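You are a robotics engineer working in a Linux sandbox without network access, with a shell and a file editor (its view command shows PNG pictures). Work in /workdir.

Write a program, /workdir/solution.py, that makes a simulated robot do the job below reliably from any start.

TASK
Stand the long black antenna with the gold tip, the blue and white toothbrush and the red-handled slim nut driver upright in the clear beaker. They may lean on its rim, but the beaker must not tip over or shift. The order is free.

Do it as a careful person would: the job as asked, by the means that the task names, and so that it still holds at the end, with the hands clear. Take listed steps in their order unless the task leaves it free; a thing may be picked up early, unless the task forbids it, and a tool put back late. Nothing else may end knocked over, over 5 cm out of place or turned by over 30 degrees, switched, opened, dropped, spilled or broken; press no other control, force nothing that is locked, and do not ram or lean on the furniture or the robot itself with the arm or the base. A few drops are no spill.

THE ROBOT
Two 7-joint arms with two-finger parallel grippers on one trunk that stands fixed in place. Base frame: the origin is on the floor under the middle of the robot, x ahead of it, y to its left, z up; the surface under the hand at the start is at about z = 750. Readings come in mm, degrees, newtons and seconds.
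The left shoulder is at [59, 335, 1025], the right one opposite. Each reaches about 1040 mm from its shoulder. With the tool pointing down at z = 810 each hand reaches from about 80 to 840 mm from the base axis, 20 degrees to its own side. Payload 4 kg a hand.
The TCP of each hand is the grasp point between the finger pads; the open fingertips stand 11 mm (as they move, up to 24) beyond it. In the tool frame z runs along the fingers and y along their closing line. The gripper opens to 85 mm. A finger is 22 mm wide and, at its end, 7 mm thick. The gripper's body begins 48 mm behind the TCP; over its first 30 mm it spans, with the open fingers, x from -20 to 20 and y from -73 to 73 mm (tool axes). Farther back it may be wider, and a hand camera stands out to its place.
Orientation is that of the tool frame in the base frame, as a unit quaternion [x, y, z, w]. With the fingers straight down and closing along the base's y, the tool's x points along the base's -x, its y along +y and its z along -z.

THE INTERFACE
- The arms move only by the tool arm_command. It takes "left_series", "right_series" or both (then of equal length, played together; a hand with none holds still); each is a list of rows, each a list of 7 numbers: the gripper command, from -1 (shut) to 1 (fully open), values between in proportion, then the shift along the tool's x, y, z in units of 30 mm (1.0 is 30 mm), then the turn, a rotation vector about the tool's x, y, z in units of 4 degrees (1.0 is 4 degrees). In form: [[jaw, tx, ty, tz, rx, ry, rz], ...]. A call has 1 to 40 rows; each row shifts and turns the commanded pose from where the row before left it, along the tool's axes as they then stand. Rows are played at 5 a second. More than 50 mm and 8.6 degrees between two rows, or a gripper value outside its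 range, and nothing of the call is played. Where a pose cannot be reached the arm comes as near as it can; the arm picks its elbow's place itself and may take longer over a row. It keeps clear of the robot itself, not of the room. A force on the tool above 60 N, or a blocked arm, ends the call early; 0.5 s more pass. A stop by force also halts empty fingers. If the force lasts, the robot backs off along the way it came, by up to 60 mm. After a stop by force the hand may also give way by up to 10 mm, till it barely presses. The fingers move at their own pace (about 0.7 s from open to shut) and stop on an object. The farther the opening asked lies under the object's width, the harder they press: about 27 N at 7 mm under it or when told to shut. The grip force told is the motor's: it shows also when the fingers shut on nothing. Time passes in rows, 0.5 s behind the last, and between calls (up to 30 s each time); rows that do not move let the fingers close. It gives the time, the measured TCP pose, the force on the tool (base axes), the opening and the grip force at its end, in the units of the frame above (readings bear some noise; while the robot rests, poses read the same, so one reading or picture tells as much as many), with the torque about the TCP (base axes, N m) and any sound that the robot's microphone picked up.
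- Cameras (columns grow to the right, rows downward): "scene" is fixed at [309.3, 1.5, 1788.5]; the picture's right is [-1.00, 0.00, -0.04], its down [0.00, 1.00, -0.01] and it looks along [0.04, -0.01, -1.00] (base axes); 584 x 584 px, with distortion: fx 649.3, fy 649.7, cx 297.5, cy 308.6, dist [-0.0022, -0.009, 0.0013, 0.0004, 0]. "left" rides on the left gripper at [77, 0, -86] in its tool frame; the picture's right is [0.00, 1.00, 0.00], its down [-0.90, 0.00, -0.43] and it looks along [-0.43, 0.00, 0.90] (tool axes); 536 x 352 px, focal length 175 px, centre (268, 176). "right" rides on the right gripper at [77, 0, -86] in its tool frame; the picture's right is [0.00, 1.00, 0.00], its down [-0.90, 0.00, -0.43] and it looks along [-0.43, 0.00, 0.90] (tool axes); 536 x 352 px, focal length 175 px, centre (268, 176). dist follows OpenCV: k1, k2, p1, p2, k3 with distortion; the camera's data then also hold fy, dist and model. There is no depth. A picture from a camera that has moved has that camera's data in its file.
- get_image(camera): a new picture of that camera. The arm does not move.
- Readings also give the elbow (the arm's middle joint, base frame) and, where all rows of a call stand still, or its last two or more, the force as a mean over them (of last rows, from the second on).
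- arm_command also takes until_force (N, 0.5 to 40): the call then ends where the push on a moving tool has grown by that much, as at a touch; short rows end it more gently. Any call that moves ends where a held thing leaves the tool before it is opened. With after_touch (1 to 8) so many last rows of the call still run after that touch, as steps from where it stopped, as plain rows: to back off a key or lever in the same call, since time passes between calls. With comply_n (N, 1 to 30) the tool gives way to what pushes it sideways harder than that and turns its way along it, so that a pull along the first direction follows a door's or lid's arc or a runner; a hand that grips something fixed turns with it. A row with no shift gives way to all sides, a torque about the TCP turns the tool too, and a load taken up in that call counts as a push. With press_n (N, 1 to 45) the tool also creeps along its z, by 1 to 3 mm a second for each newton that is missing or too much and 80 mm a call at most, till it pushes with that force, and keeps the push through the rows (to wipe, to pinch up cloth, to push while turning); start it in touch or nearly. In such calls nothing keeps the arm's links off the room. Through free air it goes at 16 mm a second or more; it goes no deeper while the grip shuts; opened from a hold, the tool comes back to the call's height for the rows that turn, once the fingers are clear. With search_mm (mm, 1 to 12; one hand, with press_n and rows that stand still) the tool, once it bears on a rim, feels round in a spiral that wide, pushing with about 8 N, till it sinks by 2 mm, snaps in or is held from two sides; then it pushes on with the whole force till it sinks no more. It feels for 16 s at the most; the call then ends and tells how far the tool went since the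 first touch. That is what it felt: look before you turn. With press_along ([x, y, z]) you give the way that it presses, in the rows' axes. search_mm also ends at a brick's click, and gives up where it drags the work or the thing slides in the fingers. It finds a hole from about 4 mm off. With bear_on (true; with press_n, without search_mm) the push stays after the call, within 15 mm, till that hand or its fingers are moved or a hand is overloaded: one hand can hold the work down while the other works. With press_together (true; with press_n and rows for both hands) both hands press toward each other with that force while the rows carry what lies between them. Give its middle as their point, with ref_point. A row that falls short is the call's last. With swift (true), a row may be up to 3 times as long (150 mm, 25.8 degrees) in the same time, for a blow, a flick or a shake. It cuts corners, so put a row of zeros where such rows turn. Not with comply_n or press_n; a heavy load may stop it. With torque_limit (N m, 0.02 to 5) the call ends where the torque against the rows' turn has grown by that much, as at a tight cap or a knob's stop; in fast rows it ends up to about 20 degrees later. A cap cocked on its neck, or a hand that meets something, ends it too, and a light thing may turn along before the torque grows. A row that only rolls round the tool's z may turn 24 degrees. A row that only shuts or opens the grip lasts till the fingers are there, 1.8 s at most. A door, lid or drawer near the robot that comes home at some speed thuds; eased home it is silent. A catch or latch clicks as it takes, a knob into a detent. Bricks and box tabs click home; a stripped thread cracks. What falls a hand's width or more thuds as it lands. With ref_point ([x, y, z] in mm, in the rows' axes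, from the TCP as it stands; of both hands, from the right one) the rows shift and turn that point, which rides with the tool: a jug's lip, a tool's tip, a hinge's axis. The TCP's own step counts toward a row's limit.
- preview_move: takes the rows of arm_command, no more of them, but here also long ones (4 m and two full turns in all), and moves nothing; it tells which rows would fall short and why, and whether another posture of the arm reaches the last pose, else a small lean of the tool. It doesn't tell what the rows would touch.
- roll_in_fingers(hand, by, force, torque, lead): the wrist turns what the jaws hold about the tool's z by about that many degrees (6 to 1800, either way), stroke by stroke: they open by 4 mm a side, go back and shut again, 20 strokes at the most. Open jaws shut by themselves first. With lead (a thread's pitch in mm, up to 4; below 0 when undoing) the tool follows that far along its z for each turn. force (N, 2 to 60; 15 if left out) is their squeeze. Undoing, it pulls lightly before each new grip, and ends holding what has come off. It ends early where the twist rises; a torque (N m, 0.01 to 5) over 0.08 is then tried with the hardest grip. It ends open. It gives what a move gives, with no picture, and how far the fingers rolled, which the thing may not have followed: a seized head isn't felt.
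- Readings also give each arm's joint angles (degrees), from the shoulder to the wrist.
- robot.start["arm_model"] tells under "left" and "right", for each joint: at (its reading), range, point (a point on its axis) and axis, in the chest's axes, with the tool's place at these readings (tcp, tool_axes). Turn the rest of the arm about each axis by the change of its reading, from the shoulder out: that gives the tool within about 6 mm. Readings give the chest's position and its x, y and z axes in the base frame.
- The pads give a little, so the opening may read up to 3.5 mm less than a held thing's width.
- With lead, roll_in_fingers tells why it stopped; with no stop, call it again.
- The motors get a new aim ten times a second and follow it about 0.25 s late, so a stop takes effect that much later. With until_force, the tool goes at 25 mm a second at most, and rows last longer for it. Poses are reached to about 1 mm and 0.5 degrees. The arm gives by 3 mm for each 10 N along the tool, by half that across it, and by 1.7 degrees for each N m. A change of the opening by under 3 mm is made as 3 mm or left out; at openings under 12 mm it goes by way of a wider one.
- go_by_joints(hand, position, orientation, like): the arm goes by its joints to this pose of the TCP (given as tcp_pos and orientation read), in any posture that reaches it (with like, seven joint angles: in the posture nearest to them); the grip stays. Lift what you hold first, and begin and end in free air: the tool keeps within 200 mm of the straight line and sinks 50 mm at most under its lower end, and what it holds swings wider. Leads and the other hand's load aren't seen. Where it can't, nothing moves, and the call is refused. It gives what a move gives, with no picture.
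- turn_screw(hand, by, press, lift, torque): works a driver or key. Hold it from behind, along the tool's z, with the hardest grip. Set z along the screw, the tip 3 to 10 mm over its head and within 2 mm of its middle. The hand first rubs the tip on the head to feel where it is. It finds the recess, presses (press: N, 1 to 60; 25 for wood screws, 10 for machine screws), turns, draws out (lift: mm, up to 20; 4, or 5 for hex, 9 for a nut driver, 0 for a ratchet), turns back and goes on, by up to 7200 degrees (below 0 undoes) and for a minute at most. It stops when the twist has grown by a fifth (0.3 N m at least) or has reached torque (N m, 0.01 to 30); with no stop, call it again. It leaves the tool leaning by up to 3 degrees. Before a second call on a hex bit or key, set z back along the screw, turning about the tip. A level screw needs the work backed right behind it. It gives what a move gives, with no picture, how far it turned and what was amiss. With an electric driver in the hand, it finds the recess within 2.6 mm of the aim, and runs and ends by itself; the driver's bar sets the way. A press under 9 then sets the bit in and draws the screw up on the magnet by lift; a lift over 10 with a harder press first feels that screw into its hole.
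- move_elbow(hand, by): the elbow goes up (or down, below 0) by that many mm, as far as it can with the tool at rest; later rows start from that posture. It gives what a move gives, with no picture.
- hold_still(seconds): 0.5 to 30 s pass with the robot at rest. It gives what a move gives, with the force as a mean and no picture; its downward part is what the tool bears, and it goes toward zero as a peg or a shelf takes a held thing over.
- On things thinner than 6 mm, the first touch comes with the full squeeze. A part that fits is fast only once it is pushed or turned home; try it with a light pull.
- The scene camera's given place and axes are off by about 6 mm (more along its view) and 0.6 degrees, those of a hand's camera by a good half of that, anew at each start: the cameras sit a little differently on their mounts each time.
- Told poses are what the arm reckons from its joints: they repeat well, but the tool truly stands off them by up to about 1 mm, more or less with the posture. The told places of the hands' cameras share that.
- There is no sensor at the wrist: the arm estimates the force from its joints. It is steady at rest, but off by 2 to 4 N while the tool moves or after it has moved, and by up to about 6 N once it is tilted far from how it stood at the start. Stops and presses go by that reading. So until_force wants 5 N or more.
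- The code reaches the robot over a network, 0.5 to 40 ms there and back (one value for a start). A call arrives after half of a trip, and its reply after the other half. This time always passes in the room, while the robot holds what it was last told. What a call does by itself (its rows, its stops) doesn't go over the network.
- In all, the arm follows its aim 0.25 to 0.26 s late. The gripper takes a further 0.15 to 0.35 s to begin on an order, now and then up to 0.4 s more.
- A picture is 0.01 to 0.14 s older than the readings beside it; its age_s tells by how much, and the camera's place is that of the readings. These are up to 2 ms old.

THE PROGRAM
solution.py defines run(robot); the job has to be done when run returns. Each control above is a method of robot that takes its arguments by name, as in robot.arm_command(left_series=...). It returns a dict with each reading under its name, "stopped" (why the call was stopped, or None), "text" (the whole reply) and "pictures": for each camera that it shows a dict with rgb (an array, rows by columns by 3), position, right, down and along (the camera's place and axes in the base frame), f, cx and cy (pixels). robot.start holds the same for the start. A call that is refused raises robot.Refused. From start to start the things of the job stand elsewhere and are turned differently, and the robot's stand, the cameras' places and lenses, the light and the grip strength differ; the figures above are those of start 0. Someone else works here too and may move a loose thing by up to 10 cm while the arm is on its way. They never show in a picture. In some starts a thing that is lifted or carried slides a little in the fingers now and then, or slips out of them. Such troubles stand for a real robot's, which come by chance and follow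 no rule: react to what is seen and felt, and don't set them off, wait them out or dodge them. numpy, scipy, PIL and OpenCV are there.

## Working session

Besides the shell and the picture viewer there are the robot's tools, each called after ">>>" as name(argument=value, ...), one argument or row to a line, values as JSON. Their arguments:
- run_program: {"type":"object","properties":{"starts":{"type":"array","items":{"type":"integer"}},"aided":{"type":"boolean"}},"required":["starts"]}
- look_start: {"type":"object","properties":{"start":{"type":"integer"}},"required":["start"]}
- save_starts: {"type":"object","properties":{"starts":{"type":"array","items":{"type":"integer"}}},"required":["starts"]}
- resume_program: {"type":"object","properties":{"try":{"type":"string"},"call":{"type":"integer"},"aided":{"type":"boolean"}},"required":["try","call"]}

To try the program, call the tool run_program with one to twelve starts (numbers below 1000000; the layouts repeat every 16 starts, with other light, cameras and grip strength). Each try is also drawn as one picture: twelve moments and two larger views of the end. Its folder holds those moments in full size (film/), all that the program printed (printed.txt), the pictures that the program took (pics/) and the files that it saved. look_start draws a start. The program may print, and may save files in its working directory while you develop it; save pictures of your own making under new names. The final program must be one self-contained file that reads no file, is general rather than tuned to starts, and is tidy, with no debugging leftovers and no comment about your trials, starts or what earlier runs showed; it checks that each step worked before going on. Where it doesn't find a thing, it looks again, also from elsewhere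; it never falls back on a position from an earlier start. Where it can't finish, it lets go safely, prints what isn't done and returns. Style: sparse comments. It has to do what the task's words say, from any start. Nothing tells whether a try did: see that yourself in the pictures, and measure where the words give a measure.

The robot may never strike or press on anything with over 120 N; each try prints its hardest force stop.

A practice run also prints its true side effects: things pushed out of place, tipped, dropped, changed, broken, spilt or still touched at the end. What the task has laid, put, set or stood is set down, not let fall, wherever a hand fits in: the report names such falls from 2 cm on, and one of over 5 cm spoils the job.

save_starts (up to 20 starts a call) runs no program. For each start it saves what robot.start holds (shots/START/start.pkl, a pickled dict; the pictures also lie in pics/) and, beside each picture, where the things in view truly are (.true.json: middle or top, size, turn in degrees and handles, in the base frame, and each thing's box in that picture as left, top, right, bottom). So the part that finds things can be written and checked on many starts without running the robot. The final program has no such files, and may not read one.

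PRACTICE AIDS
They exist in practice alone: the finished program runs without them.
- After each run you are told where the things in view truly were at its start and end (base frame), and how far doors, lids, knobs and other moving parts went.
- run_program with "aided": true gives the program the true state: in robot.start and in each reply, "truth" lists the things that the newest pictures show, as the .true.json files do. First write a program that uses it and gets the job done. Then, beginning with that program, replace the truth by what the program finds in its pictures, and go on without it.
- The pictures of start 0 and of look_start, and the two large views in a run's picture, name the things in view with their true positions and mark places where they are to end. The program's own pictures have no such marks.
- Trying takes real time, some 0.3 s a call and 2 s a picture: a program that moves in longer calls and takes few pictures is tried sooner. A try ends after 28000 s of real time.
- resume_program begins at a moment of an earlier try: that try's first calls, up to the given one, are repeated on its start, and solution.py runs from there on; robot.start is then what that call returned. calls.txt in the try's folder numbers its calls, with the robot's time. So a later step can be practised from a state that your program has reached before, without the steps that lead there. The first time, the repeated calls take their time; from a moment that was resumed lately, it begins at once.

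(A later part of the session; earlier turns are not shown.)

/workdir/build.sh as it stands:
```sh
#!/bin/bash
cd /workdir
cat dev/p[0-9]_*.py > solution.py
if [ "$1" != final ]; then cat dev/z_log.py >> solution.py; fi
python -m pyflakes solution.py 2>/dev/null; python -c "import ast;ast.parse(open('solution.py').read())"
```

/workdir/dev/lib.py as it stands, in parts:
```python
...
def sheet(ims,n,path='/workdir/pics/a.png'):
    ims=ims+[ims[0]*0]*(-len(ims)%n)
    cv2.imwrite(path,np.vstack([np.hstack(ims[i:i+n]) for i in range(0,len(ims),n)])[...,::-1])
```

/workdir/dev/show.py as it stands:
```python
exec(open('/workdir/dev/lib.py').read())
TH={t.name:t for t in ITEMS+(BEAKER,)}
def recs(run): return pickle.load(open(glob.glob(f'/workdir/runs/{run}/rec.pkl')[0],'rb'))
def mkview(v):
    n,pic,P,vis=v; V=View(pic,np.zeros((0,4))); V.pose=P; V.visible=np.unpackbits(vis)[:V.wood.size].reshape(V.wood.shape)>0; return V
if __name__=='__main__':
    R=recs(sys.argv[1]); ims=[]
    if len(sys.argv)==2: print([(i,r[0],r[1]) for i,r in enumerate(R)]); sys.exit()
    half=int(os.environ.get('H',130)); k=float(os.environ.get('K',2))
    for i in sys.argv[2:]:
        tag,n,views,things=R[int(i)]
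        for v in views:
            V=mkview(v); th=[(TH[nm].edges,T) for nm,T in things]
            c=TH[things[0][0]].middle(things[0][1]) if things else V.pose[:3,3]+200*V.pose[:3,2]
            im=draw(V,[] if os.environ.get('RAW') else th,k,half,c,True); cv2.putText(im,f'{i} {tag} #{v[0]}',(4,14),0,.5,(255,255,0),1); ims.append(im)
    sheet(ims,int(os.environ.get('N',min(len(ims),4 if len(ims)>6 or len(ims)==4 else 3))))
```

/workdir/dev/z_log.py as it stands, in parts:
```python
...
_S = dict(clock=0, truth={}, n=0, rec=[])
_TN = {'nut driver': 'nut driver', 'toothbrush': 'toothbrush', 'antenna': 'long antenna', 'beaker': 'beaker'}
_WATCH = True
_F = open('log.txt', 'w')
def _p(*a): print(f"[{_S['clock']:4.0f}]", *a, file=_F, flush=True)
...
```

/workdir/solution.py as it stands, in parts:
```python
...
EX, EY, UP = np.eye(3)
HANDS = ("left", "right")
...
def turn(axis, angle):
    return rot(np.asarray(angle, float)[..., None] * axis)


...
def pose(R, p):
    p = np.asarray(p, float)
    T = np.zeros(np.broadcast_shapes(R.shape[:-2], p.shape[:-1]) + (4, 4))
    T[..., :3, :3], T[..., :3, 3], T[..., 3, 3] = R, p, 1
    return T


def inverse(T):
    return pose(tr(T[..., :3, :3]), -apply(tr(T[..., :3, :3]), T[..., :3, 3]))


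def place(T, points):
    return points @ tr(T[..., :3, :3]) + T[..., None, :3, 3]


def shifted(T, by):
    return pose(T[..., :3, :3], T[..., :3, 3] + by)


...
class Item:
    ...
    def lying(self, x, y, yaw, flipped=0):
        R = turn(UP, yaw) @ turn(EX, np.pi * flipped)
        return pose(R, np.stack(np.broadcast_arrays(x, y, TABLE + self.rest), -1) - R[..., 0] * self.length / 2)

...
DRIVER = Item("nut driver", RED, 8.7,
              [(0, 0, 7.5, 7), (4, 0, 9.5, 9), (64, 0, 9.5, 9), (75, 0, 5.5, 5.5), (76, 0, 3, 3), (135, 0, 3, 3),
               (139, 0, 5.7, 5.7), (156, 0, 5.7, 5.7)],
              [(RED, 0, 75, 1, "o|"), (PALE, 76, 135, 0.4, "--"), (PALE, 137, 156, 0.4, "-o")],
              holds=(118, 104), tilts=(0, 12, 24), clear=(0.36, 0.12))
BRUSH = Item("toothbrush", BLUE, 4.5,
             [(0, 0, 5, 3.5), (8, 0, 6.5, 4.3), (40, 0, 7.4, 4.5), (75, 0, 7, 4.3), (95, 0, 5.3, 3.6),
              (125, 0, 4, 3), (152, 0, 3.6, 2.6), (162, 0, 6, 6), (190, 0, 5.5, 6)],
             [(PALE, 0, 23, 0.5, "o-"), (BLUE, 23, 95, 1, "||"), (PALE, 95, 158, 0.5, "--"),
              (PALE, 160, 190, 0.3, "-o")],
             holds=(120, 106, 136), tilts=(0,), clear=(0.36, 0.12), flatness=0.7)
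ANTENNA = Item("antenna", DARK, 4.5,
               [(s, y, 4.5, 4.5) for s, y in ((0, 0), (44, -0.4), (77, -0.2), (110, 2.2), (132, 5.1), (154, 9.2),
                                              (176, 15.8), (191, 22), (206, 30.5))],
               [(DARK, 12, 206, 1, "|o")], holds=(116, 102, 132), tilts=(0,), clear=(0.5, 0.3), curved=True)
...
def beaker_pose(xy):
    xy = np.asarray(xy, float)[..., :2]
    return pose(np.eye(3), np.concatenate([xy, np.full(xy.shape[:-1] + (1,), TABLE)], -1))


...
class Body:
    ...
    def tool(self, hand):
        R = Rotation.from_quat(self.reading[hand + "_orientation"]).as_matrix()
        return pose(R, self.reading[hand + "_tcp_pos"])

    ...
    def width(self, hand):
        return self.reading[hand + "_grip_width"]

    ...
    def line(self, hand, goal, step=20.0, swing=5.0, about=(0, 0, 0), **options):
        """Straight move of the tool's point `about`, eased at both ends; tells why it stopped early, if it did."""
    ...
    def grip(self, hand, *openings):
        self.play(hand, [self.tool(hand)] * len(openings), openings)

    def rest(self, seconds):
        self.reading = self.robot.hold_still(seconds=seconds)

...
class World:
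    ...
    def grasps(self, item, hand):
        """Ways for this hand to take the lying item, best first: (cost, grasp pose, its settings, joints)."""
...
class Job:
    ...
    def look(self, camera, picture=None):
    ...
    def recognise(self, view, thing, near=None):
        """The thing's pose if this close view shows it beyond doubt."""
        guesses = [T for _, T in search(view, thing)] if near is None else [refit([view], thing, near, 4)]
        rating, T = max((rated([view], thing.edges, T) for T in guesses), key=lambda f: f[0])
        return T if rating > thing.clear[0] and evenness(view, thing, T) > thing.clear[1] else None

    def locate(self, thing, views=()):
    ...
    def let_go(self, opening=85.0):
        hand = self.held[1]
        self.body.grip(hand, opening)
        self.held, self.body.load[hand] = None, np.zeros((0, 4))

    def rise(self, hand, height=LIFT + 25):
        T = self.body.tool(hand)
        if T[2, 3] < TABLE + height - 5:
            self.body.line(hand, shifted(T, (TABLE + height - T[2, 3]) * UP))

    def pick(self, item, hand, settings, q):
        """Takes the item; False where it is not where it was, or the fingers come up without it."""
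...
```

>>> run_program(
  starts=[1,2],
  aided=true,
)

```text
start 1: the program ran to its end; ended at 356 s after 279 calls; force stops 0; side effects: none; picture: runs/010_start1/film.png
truly, at the start (base frame, mm): toothbrush middle [503.0, -220.0, 758.0], turned -121.0 degrees; beaker middle [413.0, -16.0, 785.0], turned 115.0 degrees; nut driver middle [673.0, 69.0, 759.0], turned 97.0 degrees; long antenna middle [471.0, 284.0, 755.0], turned 9.0 degrees; front right bare motor middle [612.0, -284.0, 771.0], turned to -0.0 degrees (shut 0.0, open 360.0); sponge middle [340.0, -380.0, 766.0]; third head strap link middle [670.0, -90.0, 762.0], turned to -0.0 degrees (shut -60.0, open 60.0); second head strap link middle [683.0, -119.0, 762.0], turned to -0.0 degrees (shut -60.0, open 60.0); first head strap link middle [709.0, -134.0, 762.0], turned to -0.0 degrees (shut -60.0, open 60.0); fourth head strap link middle [691.0, -64.0, 762.0], turned to -0.0 degrees (shut -60.0, open 60.0); spiral cable wrap middle [708.0, -102.0, 756.0], turned 112.0 degrees; fifth head strap link middle [726.0, -57.0, 762.0], turned to -0.0 degrees (shut -60.0, open 60.0)
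truly, at the end (base frame, mm): toothbrush middle [440.0, -47.0, 829.0], turned -51.0 degrees; beaker middle [418.0, -20.0, 785.0], turned 109.0 degrees; nut driver middle [404.0, -38.0, 832.0], turned -129.0 degrees; long antenna middle [461.0, 3.0, 852.0], turned -159.0 degrees; cleaning dish middle [340.0, -530.0, 763.0], turned 180.0 degrees; pliers middle [372.0, -680.0, 758.0], turned -100.0 degrees; dish cloth middle [399.0, 520.0, 751.0], its own corners [[534.0, 681.0, 751.0], [240.0, 654.0, 752.0], [262.0, 361.0, 751.0], [560.0, 383.0, 752.0]], 100% lying open; sponge middle [340.0, -380.0, 766.0]; alcohol bottle middle [440.0, -900.0, 824.0], turned 150.0 degrees
truly, parts that move: front right bare motor turns from 0 (shut) to 360 (open) degrees: -0 at the start, -0 to -0 on the way, -0 at the end; third head strap link turns from -60 (shut) to 60 (open) degrees: -0 at the start, -0 to -0 on the way, -0 at the end; second head strap link turns from -60 (shut) to 60 (open) degrees: -0 at the start, -0 to -0 on the way, -0 at the end; first head strap link turns from -60 (shut) to 60 (open) degrees: -0 at the start, -0 to -0 on the way, -0 at the end; fourth head strap link turns from -60 (shut) to 60 (open) degrees: -0 at the start, -0 to -0 on the way, -0 at the end; fifth head strap link turns from -60 (shut) to 60 (open) degrees: -0 at the start, -0 to -0 on the way, -0 at the end; sixth head strap link turns from -60 (shut) to 60 (open) degrees: -0 at the start, -0 to -0 on the way, -0 at the end; rear right bare motor turns from 0 (shut) to 360 (open) degrees: -0 at the start, -0 to -0 on the way, -0 at the end

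start 2: the program ran to its end; ended at 378 s after 313 calls; force stops 0; side effects: none; picture: runs/010_start2/film.png
truly, at the start (base frame, mm): toothbrush middle [402.0, 83.0, 758.0], turned 76.0 degrees; beaker middle [429.0, -93.0, 785.0], turned 153.0 degrees; nut driver middle [592.0, 25.0, 759.0], turned 64.0 degrees; long antenna middle [454.0, 268.0, 755.0], turned -161.0 degrees; front right bare motor middle [612.0, -284.0, 771.0], turned to -0.0 degrees (shut 0.0, open 360.0); third head strap link middle [670.0, -90.0, 762.0], turned to -0.0 degrees (shut -60.0, open 60.0); second head strap link middle [683.0, -119.0, 762.0], turned to -0.0 degrees (shut -60.0, open 60.0); fourth head strap link middle [691.0, -64.0, 762.0], turned to -0.0 degrees (shut -60.0, open 60.0)
truly, at the end (base frame, mm): toothbrush middle [416.0, -121.0, 847.0], turned -118.0 degrees; beaker middle [429.0, -93.0, 785.0], turned 153.0 degrees; nut driver middle [427.0, -85.0, 831.0], turned -21.0 degrees; long antenna middle [469.0, -120.0, 853.0], turned 139.0 degrees; cleaning dish middle [340.0, -530.0, 763.0], turned 180.0 degrees; pliers middle [372.0, -680.0, 758.0], turned -100.0 degrees; dish cloth middle [399.0, 520.0, 751.0], its own corners [[534.0, 681.0, 751.0], [240.0, 654.0, 752.0], [262.0, 361.0, 751.0], [560.0, 383.0, 752.0]], 100% lying open; sponge middle [340.0, -380.0, 766.0]; lid middle [440.0, -900.0, 893.0], turned 150.0 degrees; alcohol bottle middle [440.0, -900.0, 824.0], turned 150.0 degrees
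truly, parts that move: front right bare motor turns from 0 (shut) to 360 (open) degrees: -0 at the start, -0 to -0 on the way, -0 at the end; third head strap link turns from -60 (shut) to 60 (open) degrees: -0 at the start, -0 to -0 on the way, -0 at the end; second head strap link turns from -60 (shut) to 60 (open) degrees: -0 at the start, -0 to -0 on the way, -0 at the end; fourth head strap link turns from -60 (shut) to 60 (open) degrees: -0 at the start, -0 to -0 on the way, -0 at the end; first head strap link turns from -60 (shut) to 60 (open) degrees: -0 at the start, -0 to -0 on the way, -0 at the end; fifth head strap link turns from -60 (shut) to 60 (open) degrees: -0 at the start, -0 to -0 on the way, -0 at the end; rear right bare motor turns from 0 (shut) to 360 (open) degrees: -0 at the start, -0 to -0 on the way, -0 at the end; sixth head strap link turns from -60 (shut) to 60 (open) degrees: -0 at the start, -0 to -0 on the way, -0 at the end
```

```bash
cd /workdir; for s in 1 2; do grep "MOVED\|STOP\|pick\|plan\|insert \|fit_standing.*global=False\|wide=True\|end\|Error\|Trouble" runs/010_start$s/log.txt | cut -c1-190; done
```

```text
[ 107] plan nut driver (0.7, 'left', 118, 0, 1) (0.5s #49)
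[ 125] pick nut driver False w85.2 (2.8s #61)
[ 125] plan nut driver (0.7, 'left', 118, 0, 1) (0.5s #61)
[ 141] pick nut driver True w5.6 z24.4 (0.4s #73)
[ 177] fit_standing nut driver global=False q0.24 mid[408.8 -24.  831.2] foot[-3.5 -5.4  3.3] lean2.1@-109 TRUE[409, -24, 832] y151 t90 z754 (0.1s #111)
[ 177] insert True (3.6s #111)
[ 177] plan toothbrush (4.9, 'right', 120, 0, -1) (2.1s #111)
[ 215] pick toothbrush True w10.4 z24.4 (0.5s #145)
[ 244] fit_held toothbrush wide=True q0.29 0.27 d[-0.5  0.   3.4] r[-0.  -3.4 -0. ] mid[441.5 -16.8 849. ] foot[424.1 -12.5 755.7] lean10.9@-14 TRUE[444, -19, 849] y-11 t98 z754 (0.4s #175)
[ 251] fit_standing nut driver global=False q0.24 mid[406.9 -24.8 831.3] foot[-6.  -4.8  3.3] lean2.7@-116 TRUE[409, -24, 831] y-134 t90 z754 (0.1s #183)
[ 251] fit_standing toothbrush global=False q0.08 mid[440.9 -23.7 846.9] foot[ 9.7 -0.5  3.6] lean10.8@-21 TRUE[446, -30, 830] y-37 t125 z748 (0.1s #183)
[ 251] insert True (4.5s #183)
[ 251] plan antenna (3.1, 'left', 132, 0, -1) (2.4s #183)
[ 289] pick antenna True w6.8 z24.5 (0.4s #215)
[ 320]   MOVED toothbrush ([446.0, -30.0, 830.0], 239) -> [446.0, -35.0, 830.0] # 241 arm_command ['left_series']
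[ 322]   MOVED nut driver ([410.0, -26.0, 832.0], 241) -> [404.0, -38.0, 832.0] # 244 arm_command ['left_series']
[ 322]   MOVED toothbrush ([446.0, -35.0, 830.0], 241) -> [440.0, -47.0, 829.0] # 244 arm_command ['left_series']
[ 322]   MOVED beaker ([415.0, -17.0, 785.0], 241) -> [418.0, -20.0, 785.0] # 244 arm_command ['left_series']
[ 330] fit_standing nut driver global=False q0.29 mid[404.3 -38.2 831.2] foot[ -5.  -10.3   4.1] lean9.1@-140 TRUE[404, -38, 832] y-129 t81 z754 (0.1s #257)
[ 330] fit_standing toothbrush global=False q0.29 mid[438.5 -25.3 843.5] foot[ -5.4 -25.1   4.1] lean19.7@38 TRUE[440, -47, 829] y-51 t126 z747 (0.1s #257)
[ 330] fit_standing antenna global=False q0.65 mid[449.2  -2.9 853.9] foot[7.7 8.3 3.8] lean12.8@21 TRUE[461, 3, 852] y-159 t90 z747 (0.1s #257)
[ 330] insert True (4.5s #257)
[ 356] end calls 279 cpu 45
[  84] plan nut driver (0.8, 'right', 118, 0, -1) (0.7s #36)
[ 115] pick nut driver True w5.6 z23.9 (0.4s #55)
[ 152] fit_standing nut driver global=False q0.29 mid[427.4 -82.9 831.2] foot[-5.3 10.4  3.3] lean2.5@12 TRUE[427, -85, 832] y16 t90 z754 (0.1s #93)
[ 152] insert True (3.9s #93)
[ 152] plan toothbrush (2.1, 'right', 136, 0, -1) (4.2s #93)
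[ 190]   STOP 126 arm_command stopped in row 4 (right hand): the held thing left the tool; the commanded pose is now the measured one | None
[ 194] pick toothbrush False w85.0 (0.9s #133)
[ 217] plan toothbrush (2.1, 'right', 136, 0, -1) (4.1s #155)
[ 252] pick toothbrush True w8.8 z24.0 (0.6s #189)
[ 278] fit_held toothbrush wide=True q0.18 0.14 d[-3.7 -0.  -3.6] r[-0.   3.4  0. ] mid[ 450.4 -177.8  947. ] foot[ 457.5 -175.5  852.3] lean4.5@-162 TRUE[452, -183, 952] y-121 t92 z857 (0.4
[ 282] fit_held toothbrush wide=True q0.11 0.10 d[-0.7  0.   0. ] r[ 0.  -0.2 -0. ] mid[ 416.7 -114.6  892.7] foot[ 420.7 -107.   798.1] lean5.2@-118 TRUE[418, -118, 895] y-121 t92 z800 (0.3
[ 285] fit_held toothbrush wide=True q0.09 0.08 d[-1.6 -0.   0.7] r[ 0.  -1.6  0. ] mid[ 418.1 -111.2  853. ] foot[ 421.  -101.7  758.5] lean6.0@-107 TRUE[420, -115, 856] y-121 t92 z761 (0.4
[ 287] fit_held toothbrush wide=True q0.10 0.04 d[-19.3   0.   41.8] r[-0.  58.4 -0. ] mid[ 454.1 -183.4  842.4] foot[ 499.6 -244.6  785.6] lean53.3@127 TRUE[416, -121, 851] y-118 t95 z755 (
[ 294] fit_standing nut driver global=False q0.28 mid[426.1 -83.8 831.2] foot[-1.   9.9  3.2] lean2.0@-179 TRUE[427, -85, 831] y-8 t90 z754 (0.1s #233)
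[ 294] fit_standing toothbrush global=False q0.19 mid[ 415.3 -116.5  845.6] foot[-10.    1.2   3.8] lean15.0@-100 TRUE[417, -121, 847] y-117 t96 z752 (0.1s #233)
[ 294] insert True (6.2s #233)
[ 294] plan antenna (2.8, 'left', 132, 0, -1) (2.3s #233)
[ 326] pick antenna True w6.3 z23.4 (0.3s #261)
[ 353] fit_held antenna wide=True q0.33 0.32 d[ 0.7 -0.   0.6] r[-0.5  0.1  0. ] mid[ 459.2 -112.6  856.3] foot[ 439.4 -100.4  756. ] lean12.2@-31 TRUE[470, -120, 853] y139 t89 z748 (0.4s #2
[ 359] fit_standing nut driver global=False q0.21 mid[425.  -84.3 831.3] foot[0.2 8.2 3.4] lean2.9@155 TRUE[427, -85, 831] y-21 t90 z754 (0.1s #297)
[ 359] fit_standing toothbrush global=False q0.38 mid[ 413.5 -117.   846.8] foot[-8.2 -5.4  3.6] lean11.4@-111 TRUE[416, -121, 847] y-118 t96 z752 (0.1s #297)
[ 359] fit_standing antenna global=False q0.60 mid[ 457.2 -112.1  854.2] foot[10.7 -4.4  3.7] lean11.8@-37 TRUE[469, -120, 853] y139 t89 z748 (0.1s #297)
[ 359] insert True (3.7s #297)
[ 378] end calls 313 cpu 54
```

```bash
cd /workdir; sed -n 134,161p runs/008_start2/calls.txt | tr '\n' ';'; ls runs/008_start2/film; python - <<'E'
exec(open('/workdir/dev/show.py').read().split("if __name__")[0])
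R=recs('008_start2')
ims=[R[i][2][0][1]['rgb'] for i in (29,30,31,32)]
sheet(ims,2)
E
```

```text
134 255.2 s go_by_joints;135 258.1 s go_by_joints;136 261.1 s go_by_joints;137 262.9 s go_by_joints;138 264.8 s go_by_joints;139 266.6 s go_by_joints;140 268.4 s go_by_joints;141 268.4 s get_image;142 270.0 s arm_command;143 271.9 s arm_command;144 271.9 s get_image;145 273.3 s arm_command;146 276.2 s arm_command;147 277.6 s arm_command;148 279.1 s arm_command;149 281.0 s arm_command;150 282.9 s go_by_joints;151 285.3 s go_by_joints;152 287.6 s go_by_joints;153 290.0 s go_by_joints;154 292.4 s go_by_joints;155 295.0 s go_by_joints;156 296.9 s go_by_joints;157 298.9 s go_by_joints;158 298.9 s get_image;159 301.1 s arm_command;160 302.9 s arm_command;161 302.9 s get_image;00_0s.png
01_18s.png
02_42s.png
03_60s.png
04_84s.png
05_107s.png
06_128s.png
07_162s.png
08_196s.png
09_231s.png
10_292s.png
11_336s.png
```

View /workdir/pics/a.png

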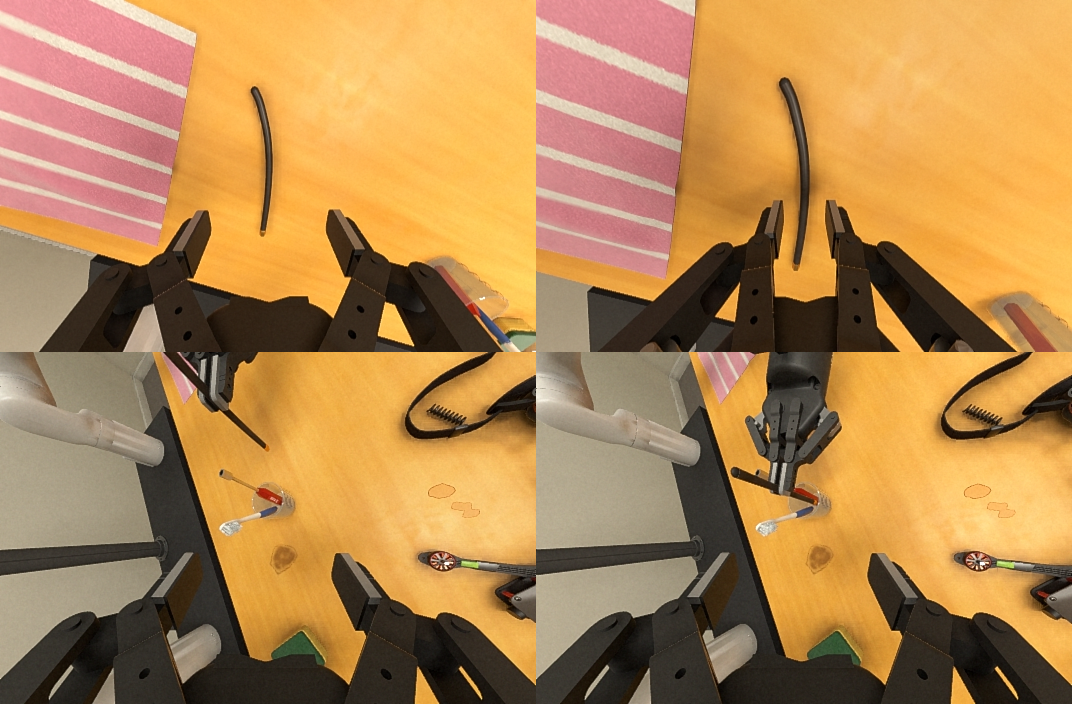

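```bash
cd /workdir; sed -i 's/_WATCH = True/_WATCH = False/' dev/z_log.py; cat > dev/exp4.py <<'E'


def _work(self):
    world, body = self.world, self.body
    views = [self.look(camera, self.robot.start["pictures"][camera]) for camera in self.mounts]
    world.beaker = beaker_pose(_S['truth']['beaker']['centre'])
    for item, ss in ((BRUSH, (120, 106, 136, 120, 136)), (ANTENNA, (116, 132, 102, 132)), (DRIVER, (118, 104))):
        world.lying[item] = self.locate(item, views)[0]
        for s in ss:
            if item not in world.lying: world.lying[item] = self.locate(item, [self.look('scene')])[0]
            item.holds = (s,); item.tilts = (0,)
            for _ in range(2):
                g = min(((*g, h) for h in HANDS for g in world.grasps(item, h)), key=lambda g: g[0]); hand = g[-1]
                ok = self.pick(item, hand, g[2], g[3][0])
                if ok or item not in world.lying: break
            if not ok: continue
            G = self.held[3]; T0 = body.tool(hand)
            def tell(tag):
                self.robot.get_image(camera=hand); t = _S['truth'][_TN[item.name]]
                _p('   ', tag, s, 'w', body.width(hand), 'in tool', place(inverse(body.tool(hand)), np.array([t['centre']]))[0], t['tilt'], t['foot_top_z'])
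            tell('lifted')
            body.line(hand, shifted(T0, 60 * UP)); body.line(hand, shifted(T0, 60 * UP) @ pose(turn(EY, 0.5), (0, 0, 0))); body.line(hand, T0); body.rest(10); tell('after')
            T = G @ self.held[2]
            body.line(hand, shifted(G, UP), step=10); self.let_go(35); self.rise(hand); body.grip(hand, 85)
            T = self.recognise(self.look(hand), item)
            if T is not None: world.lying[item] = T
Job.work = _work
E
./build.sh; cat dev/exp4.py >> solution.py
```

```text
(no output)
```

>>> run_program(
  starts=[2,6,13],
  aided=true,
)

```text
start 2: the program ran to its end; ended at 532 s after 276 calls; force stops 0; side effects: none; picture: runs/011_start2/film.png
truly, at the start (base frame, mm): toothbrush middle [402.0, 83.0, 758.0], turned 76.0 degrees; beaker middle [429.0, -93.0, 785.0], turned 153.0 degrees; nut driver middle [592.0, 25.0, 759.0], turned 64.0 degrees; long antenna middle [454.0, 268.0, 755.0], turned -161.0 degrees; front right bare motor middle [612.0, -284.0, 771.0], turned to -0.0 degrees (shut 0.0, open 360.0); third head strap link middle [670.0, -90.0, 762.0], turned to -0.0 degrees (shut -60.0, open 60.0); second head strap link middle [683.0, -119.0, 762.0], turned to -0.0 degrees (shut -60.0, open 60.0); fourth head strap link middle [691.0, -64.0, 762.0], turned to -0.0 degrees (shut -60.0, open 60.0)
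truly, at the end (base frame, mm): toothbrush middle [409.0, 112.0, 758.0], turned 73.0 degrees; beaker middle [429.0, -93.0, 785.0], turned 153.0 degrees; nut driver middle [517.0, 11.0, 759.0], turned 66.0 degrees; long antenna middle [451.0, 267.0, 755.0], turned -151.0 degrees; third head strap link middle [670.0, -90.0, 762.0], turned to -0.0 degrees (shut -60.0, open 60.0); fourth head strap link middle [691.0, -64.0, 762.0], turned to -0.0 degrees (shut -60.0, open 60.0); second head strap link middle [683.0, -119.0, 762.0], turned to -0.0 degrees (shut -60.0, open 60.0); fifth head strap link middle [726.0, -57.0, 762.0], turned to -0.0 degrees (shut -60.0, open 60.0); spiral cable wrap middle [708.0, -102.0, 756.0], turned 112.0 degrees; first head strap link middle [709.0, -134.0, 762.0], turned to -0.0 degrees (shut -60.0, open 60.0); sixth head strap link middle [758.0, -62.0, 762.0], turned to -0.0 degrees (shut -60.0, open 60.0); seventh head strap link middle [788.0, -52.0, 761.0], turned to -0.0 degrees (shut -60.0, open 60.0); eighth head strap link middle [822.0, -21.0, 762.0], turned to -0.0 degrees (shut -60.0, open 60.0); dish cloth middle [399.0, 520.0, 751.0], its own corners [[534.0, 681.0, 751.0], [240.0, 654.0, 752.0], [262.0, 361.0, 751.0], [560.0, 383.0, 752.0]], 100% lying open; front right bare motor middle [612.0, -284.0, 771.0], turned to -0.0 degrees (shut 0.0, open 360.0); rear right bare motor middle [754.0, -238.0, 771.0], turned to -0.0 degrees (shut 0.0, open 360.0)
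truly, parts that move: front right bare motor turns from 0 (shut) to 360 (open) degrees: -0 at the start, -0 to -0 on the way, -0 at the end; third head strap link turns from -60 (shut) to 60 (open) degrees: -0 at the start, -0 to -0 on the way, -0 at the end; second head strap link turns from -60 (shut) to 60 (open) degrees: -0 at the start, -0 to -0 on the way, -0 at the end; fourth head strap link turns from -60 (shut) to 60 (open) degrees: -0 at the start, -0 to -0 on the way, -0 at the end; front left bare motor turns from 0 (shut) to 360 (open) degrees: 0 at the start, 0 to 0 on the way, 0 at the end; first head strap link turns from -60 (shut) to 60 (open) degrees: -0 at the start, -0 to -0 on the way, -0 at the end; rear right bare motor turns from 0 (shut) to 360 (open) degrees: -0 at the start, -0 to -0 on the way, -0 at the end; fifth head strap link turns from -60 (shut) to 60 (open) degrees: -0 at the start, -0 to -0 on the way, -0 at the end

start 6: the program ran to its end; ended at 493 s after 250 calls; force stops 0; side effects: none; picture: runs/011_start6/film.png
truly, at the start (base frame, mm): toothbrush middle [554.0, 119.0, 758.0], turned 13.0 degrees; beaker middle [588.0, -127.0, 785.0], turned -15.0 degrees; nut driver middle [524.0, -23.0, 759.0], turned -163.0 degrees; long antenna middle [605.0, 256.0, 755.0], turned 32.0 degrees; dish cloth middle [449.0, 520.0, 751.0], its own corners [[584.0, 681.0, 751.0], [290.0, 654.0, 752.0], [312.0, 361.0, 751.0], [610.0, 383.0, 752.0]], 100% lying open; front right bare motor middle [662.0, -284.0, 771.0], turned to -0.0 degrees (shut 0.0, open 360.0); sponge middle [390.0, -380.0, 766.0]; third head strap link middle [720.0, -90.0, 762.0], turned to -0.0 degrees (shut -60.0, open 60.0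); second head strap link middle [733.0, -119.0, 762.0], turned to -0.0 degrees (shut -60.0, open 60.0); fourth head strap link middle [741.0, -64.0, 762.0], turned to -0.0 degrees (shut -60.0, open 60.0); first head strap link middle [759.0, -134.0, 762.0], turned to -0.0 degrees (shut -60.0, open 60.0); spiral cable wrap middle [758.0, -102.0, 756.0], turned 112.0 degrees
truly, at the end (base frame, mm): toothbrush middle [555.0, 117.0, 758.0], turned 13.0 degrees; beaker middle [588.0, -127.0, 785.0], turned -15.0 degrees; nut driver middle [524.0, -23.0, 759.0], turned -163.0 degrees; long antenna middle [604.0, 254.0, 755.0], turned 31.0 degrees; third head strap link middle [720.0, -90.0, 762.0], turned to -0.0 degrees (shut -60.0, open 60.0); fourth head strap link middle [741.0, -64.0, 762.0], turned to -0.0 degrees (shut -60.0, open 60.0); second head strap link middle [733.0, -119.0, 762.0], turned to -0.0 degrees (shut -60.0, open 60.0); spiral cable wrap middle [758.0, -102.0, 756.0], turned 112.0 degrees; fifth head strap link middle [776.0, -57.0, 762.0], turned to -0.0 degrees (shut -60.0, open 60.0); first head strap link middle [759.0, -134.0, 762.0], turned to -0.0 degrees (shut -60.0, open 60.0); front right bare motor middle [662.0, -284.0, 771.0], turned to -0.0 degrees (shut 0.0, open 360.0); dish cloth middle [449.0, 520.0, 751.0], its own corners [[584.0, 681.0, 751.0], [290.0, 654.0, 752.0], [312.0, 361.0, 751.0], [610.0, 383.0, 752.0]], 100% lying open; sponge middle [390.0, -380.0, 766.0]; bare quadcopter middle [765.0, -338.0, 780.0], turned -162.0 degrees
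truly, parts that move: front right bare motor turns from 0 (shut) to 360 (open) degrees: -0 at the start, -0 to -0 on the way, -0 at the end; third head strap link turns from -60 (shut) to 60 (open) degrees: -0 at the start, -0 to -0 on the way, -0 at the end; second head strap link turns from -60 (shut) to 60 (open) degrees: -0 at the start, -0 to -0 on the way, -0 at the end; fourth head strap link turns from -60 (shut) to 60 (open) degrees: -0 at the start, -0 to -0 on the way, -0 at the end; first head strap link turns from -60 (shut) to 60 (open) degrees: -0 at the start, -0 to -0 on the way, -0 at the end; front left bare motor turns from 0 (shut) to 360 (open) degrees: 0 at the start, 0 to 0 on the way, 0 at the end; rear right bare motor turns from 0 (shut) to 360 (open) degrees: -0 at the start, -0 to -0 on the way, -0 at the end; fifth head strap link turns from -60 (shut) to 60 (open) degrees: -0 at the start, -0 to -0 on the way, -0 at the end

start 13: the program ran to its end; ended at 518 s after 265 calls; force stops 0; side effects: none; picture: runs/011_start13/film.png
truly, at the start (base frame, mm): toothbrush middle [588.0, 42.0, 758.0], turned -180.0 degrees; beaker middle [362.0, 16.0, 785.0], turned 75.0 degrees; nut driver middle [375.0, 313.0, 759.0], turned -175.0 degrees; long antenna middle [586.0, 256.0, 755.0], turned -143.0 degrees; front right bare motor middle [612.0, -234.0, 771.0], turned to -0.0 degrees (shut 0.0, open 360.0); third head strap link middle [670.0, -39.0, 762.0], turned to -0.0 degrees (shut -60.0, open 60.0); second head strap link middle [683.0, -68.0, 762.0], turned to -0.0 degrees (shut -60.0, open 60.0); fourth head strap link middle [691.0, -13.0, 762.0], turned to -0.0 degrees (shut -60.0, open 60.0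); dish cloth middle [399.0, 570.0, 751.0], its own corners [[533.0, 731.0, 751.0], [239.0, 704.0, 752.0], [262.0, 411.0, 751.0], [560.0, 434.0, 752.0]], 100% lying open; first head strap link middle [709.0, -84.0, 762.0], turned to -0.0 degrees (shut -60.0, open 60.0); spiral cable wrap middle [708.0, -52.0, 756.0], turned 112.0 degrees; sponge middle [340.0, -330.0, 766.0]; fifth head strap link middle [726.0, -7.0, 762.0], turned to -0.0 degrees (shut -60.0, open 60.0)
truly, at the end (base frame, mm): toothbrush middle [588.0, 43.0, 758.0], turned 179.0 degrees; beaker middle [362.0, 16.0, 785.0], turned 75.0 degrees; nut driver middle [375.0, 313.0, 759.0], turned -176.0 degrees; long antenna middle [588.0, 255.0, 755.0], turned -143.0 degrees; dish cloth middle [399.0, 570.0, 751.0], its own corners [[533.0, 731.0, 751.0], [239.0, 704.0, 752.0], [262.0, 411.0, 751.0], [560.0, 434.0, 752.0]], 100% lying open; pliers middle [372.0, -630.0, 758.0], turned -100.0 degrees; cleaning dish middle [340.0, -480.0, 763.0], turned -180.0 degrees; sponge middle [340.0, -330.0, 766.0]
truly, parts that move: front right bare motor turns from 0 (shut) to 360 (open) degrees: -0 at the start, -0 to -0 on the way, -0 at the end; third head strap link turns from -60 (shut) to 60 (open) degrees: -0 at the start, -0 to -0 on the way, -0 at the end; second head strap link turns from -60 (shut) to 60 (open) degrees: -0 at the start, -0 to -0 on the way, -0 at the end; fourth head strap link turns from -60 (shut) to 60 (open) degrees: -0 at the start, -0 to -0 on the way, -0 at the end; first head strap link turns from -60 (shut) to 60 (open) degrees: -0 at the start, -0 to -0 on the way, -0 at the end; fifth head strap link turns from -60 (shut) to 60 (open) degrees: -0 at the start, -0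 to -0 on the way, -0 at the end; front left bare motor turns from 0 (shut) to 360 (open) degrees: 0 at the start, 0 to 0 on the way, 0 at the end; rear right bare motor turns from 0 (shut) to 360 (open) degrees: -0 at the start, -0 to -0 on the way, -0 at the end
```

```bash
cd /workdir; for s in 2 6 13; do grep "STOP\|pick.*False\|lifted\|after\|end\|Error\|Trouble" runs/011_start$s/log.txt | cut -c1-130; done
```

```text
[  38]   STOP 19 arm_command stopped in row 7 (left hand): the held thing left the tool; the commanded pose is now the measured on
[  40] pick toothbrush False w85.0 (0.3s #21)
[  58]     lifted 106 w 11.5 in tool [10.5 -1.2 15. ] 12 [845.0, 864.0]
[  74]     after 106 w 11.5 in tool [ 9.8 -1.1 15.3] 11 [845.0, 865.0]
[  98]     lifted 136 w 9.1 in tool [41.5 -0.4 15.5] 0 [847.0, 864.0]
[ 114]     after 136 w 9.1 in tool [41.4 -0.2 14.6] 0 [847.0, 864.0]
[ 137]     lifted 120 w 10.5 in tool [23.3 -0.5 14.9] 0 [846.0, 863.0]
[ 154]     after 120 w 10.5 in tool [23.  -0.5 15.4] 0 [847.0, 864.0]
[ 176]     lifted 136 w 8.8 in tool [40.2 -1.3 14.9] 11 [845.0, 865.0]
[ 193]     after 136 w 8.8 in tool [39.9 -1.3 14.4] 12 [845.0, 866.0]
[ 233]     lifted 116 w 7.3 in tool [ -6.4 -13.4  19.3] 0 [844.0, 858.0]
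[ 250]     after 116 w 7.3 in tool [ -6.7 -14.3  19.1] 0 [844.0, 858.0]
[ 273]     lifted 132 w 5.9 in tool [-22.5 -13.3  24.2] 19 [822.0, 870.0]
[ 289]     after 132 w 5.9 in tool [-23.1 -12.4  25.5] 27 [816.0, 873.0]
[ 313]     lifted 102 w 9.4 in tool [  6.1 -13.8  19. ] 0 [844.0, 858.0]
[ 330]     after 102 w 10.1 in tool [  6.7 -13.9  18.5] 1 [843.0, 858.0]
[ 353]     lifted 132 w 5.9 in tool [-22.2 -13.3  24. ] 17 [822.0, 870.0]
[ 370]     after 132 w 5.9 in tool [-23.2 -13.1  23.8] 18 [822.0, 870.0]
[ 432] pick nut driver False w84.7 (2.3s #226)
[ 463]     lifted 118 w 5.6 in tool [-37.3   0.2  16. ] 0 [846.0, 863.0]
[ 480]     after 118 w 5.6 in tool [-37.2  -0.1  16. ] 0 [845.0, 863.0]
[ 507]     lifted 104 w 5.6 in tool [-25.3  -0.   15.4] 0 [846.0, 864.0]
[ 524]     after 104 w 5.6 in tool [-25.4  -0.   15.3] 0 [846.0, 864.0]
[ 532] end calls 276 cpu 34
[  41]     lifted 120 w 10.3 in tool [-23.   -0.1  16.1] 1 [845.0, 862.0]
[  58]     after 120 w 10.3 in tool [-23.1  -1.   16.4] 2 [845.0, 863.0]
[  80]     lifted 106 w 12.2 in tool [-9.3 -0.  16.8] 12 [843.0, 863.0]
[  97]     after 106 w 12.2 in tool [-9.2  0.5 16.1] 12 [844.0, 863.0]
[ 120]     lifted 136 w 9.1 in tool [-39.3  -0.5  16.3] 1 [845.0, 863.0]
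[ 137]     after 136 w 9.1 in tool [-39.4  -0.7  16.4] 1 [845.0, 862.0]
[ 159]     lifted 120 w 10.3 in tool [-24.1   0.5  16.1] 11 [844.0, 864.0]
[ 176]     after 120 w 10.3 in tool [-23.8   0.5  16. ] 12 [843.0, 864.0]
[ 198]     lifted 136 w 9.1 in tool [-38.6  -0.2  16.1] 0 [845.0, 862.0]
[ 215]     after 136 w 9.1 in tool [-38.7  -0.9  16.1] 0 [845.0, 862.0]
[ 247]     lifted 116 w 7.2 in tool [ 9.7 13.6 20.1] 0 [843.0, 857.0]
[ 264]     after 116 w 7.6 in tool [10.  13.8 20.5] 0 [843.0, 857.0]
[ 286]     lifted 132 w 6.5 in tool [26.5 13.2 19.6] 0 [843.0, 856.0]
[ 303]     after 132 w 6.5 in tool [26.3 12.9 20.3] 0 [843.0, 858.0]
[ 326]     lifted 102 w 7.2 in tool [-3.2 13.2 20.4] 0 [843.0, 857.0]
[ 343]     after 102 w 7.6 in tool [-3.2 13.5 20.4] 0 [844.0, 857.0]
[ 367]     lifted 132 w 6.8 in tool [26.  13.4 20.1] 1 [843.0, 857.0]
[ 384]     after 132 w 6.8 in tool [26.4 13.3 19.5] 1 [843.0, 858.0]
[ 429]     lifted 118 w 5.7 in tool [38.9  0.7 15.1] 0 [846.0, 864.0]
[ 446]     after 118 w 5.7 in tool [38.6  0.1 15.4] 0 [846.0, 863.0]
[ 468]     lifted 104 w 5.7 in tool [26.2  0.5 15.9] 0 [846.0, 863.0]
[ 485]     after 104 w 5.7 in tool [25.6  0.7 15.6] 0 [845.0, 863.0]
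[ 493] end calls 250 cpu 32
[  44]     lifted 120 w 10.4 in tool [22.3  0.6 16.2] 0 [845.0, 863.0]
[  60]     after 120 w 10.4 in tool [22.4  1.1 15.9] 0 [845.0, 863.0]
[  83]     lifted 106 w 12.0 in tool [ 9.4  0.7 16. ] 0 [845.0, 862.0]
[  99]     after 106 w 12.0 in tool [ 9.6  1.  15.8] 0 [845.0, 862.0]
[ 122]     lifted 136 w 8.8 in tool [40.4  0.6 16.1] 1 [845.0, 862.0]
[ 139]     after 136 w 8.8 in tool [40.4  0.4 16.4] 2 [845.0, 863.0]
[ 161]     lifted 120 w 10.4 in tool [23.1  0.6 16.6] 0 [845.0, 862.0]
[ 178]     after 120 w 10.4 in tool [23.1  0.9 16.3] 0 [844.0, 862.0]
[ 201]     lifted 136 w 8.8 in tool [40.3 -0.1 16.6] 11 [843.0, 864.0]
[ 218]     after 136 w 8.8 in tool [41.1  0.3 16.2] 11 [843.0, 863.0]
[ 249]     lifted 116 w 7.2 in tool [ -8.8 -13.4  20. ] 0 [843.0, 857.0]
[ 266]     after 116 w 7.2 in tool [ -8.3 -13.5  19.7] 1 [843.0, 857.0]
[ 288]     lifted 132 w 6.7 in tool [-25.1 -13.4  20. ] 0 [843.0, 857.0]
[ 305]     after 132 w 6.7 in tool [-24.3 -13.7  19.9] 1 [843.0, 858.0]
[ 328]     lifted 102 w 7.7 in tool [  3.4 -12.9  20. ] 0 [844.0, 857.0]
[ 345]     after 102 w 7.7 in tool [  3.  -13.4  19.7] 0 [843.0, 857.0]
[ 368]     lifted 132 w 6.7 in tool [-25.2 -13.2  19.7] 1 [843.0, 858.0]
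[ 384]     after 132 w 6.7 in tool [-25.3 -13.7  19.6] 1 [843.0, 858.0]
[ 438]     lifted 118 w 5.6 in tool [38.4 -0.3 15.7] 0 [845.0, 863.0]
[ 455]     after 118 w 5.6 in tool [38.3  0.5 15.6] 0 [845.0, 863.0]
[ 493]     lifted 104 w 5.6 in tool [25.6  0.5 15.4] 0 [846.0, 864.0]
[ 510]     after 104 w 5.6 in tool [26.3  0.2 15.8] 0 [845.0, 863.0]
[ 518] end calls 265 cpu 31
```

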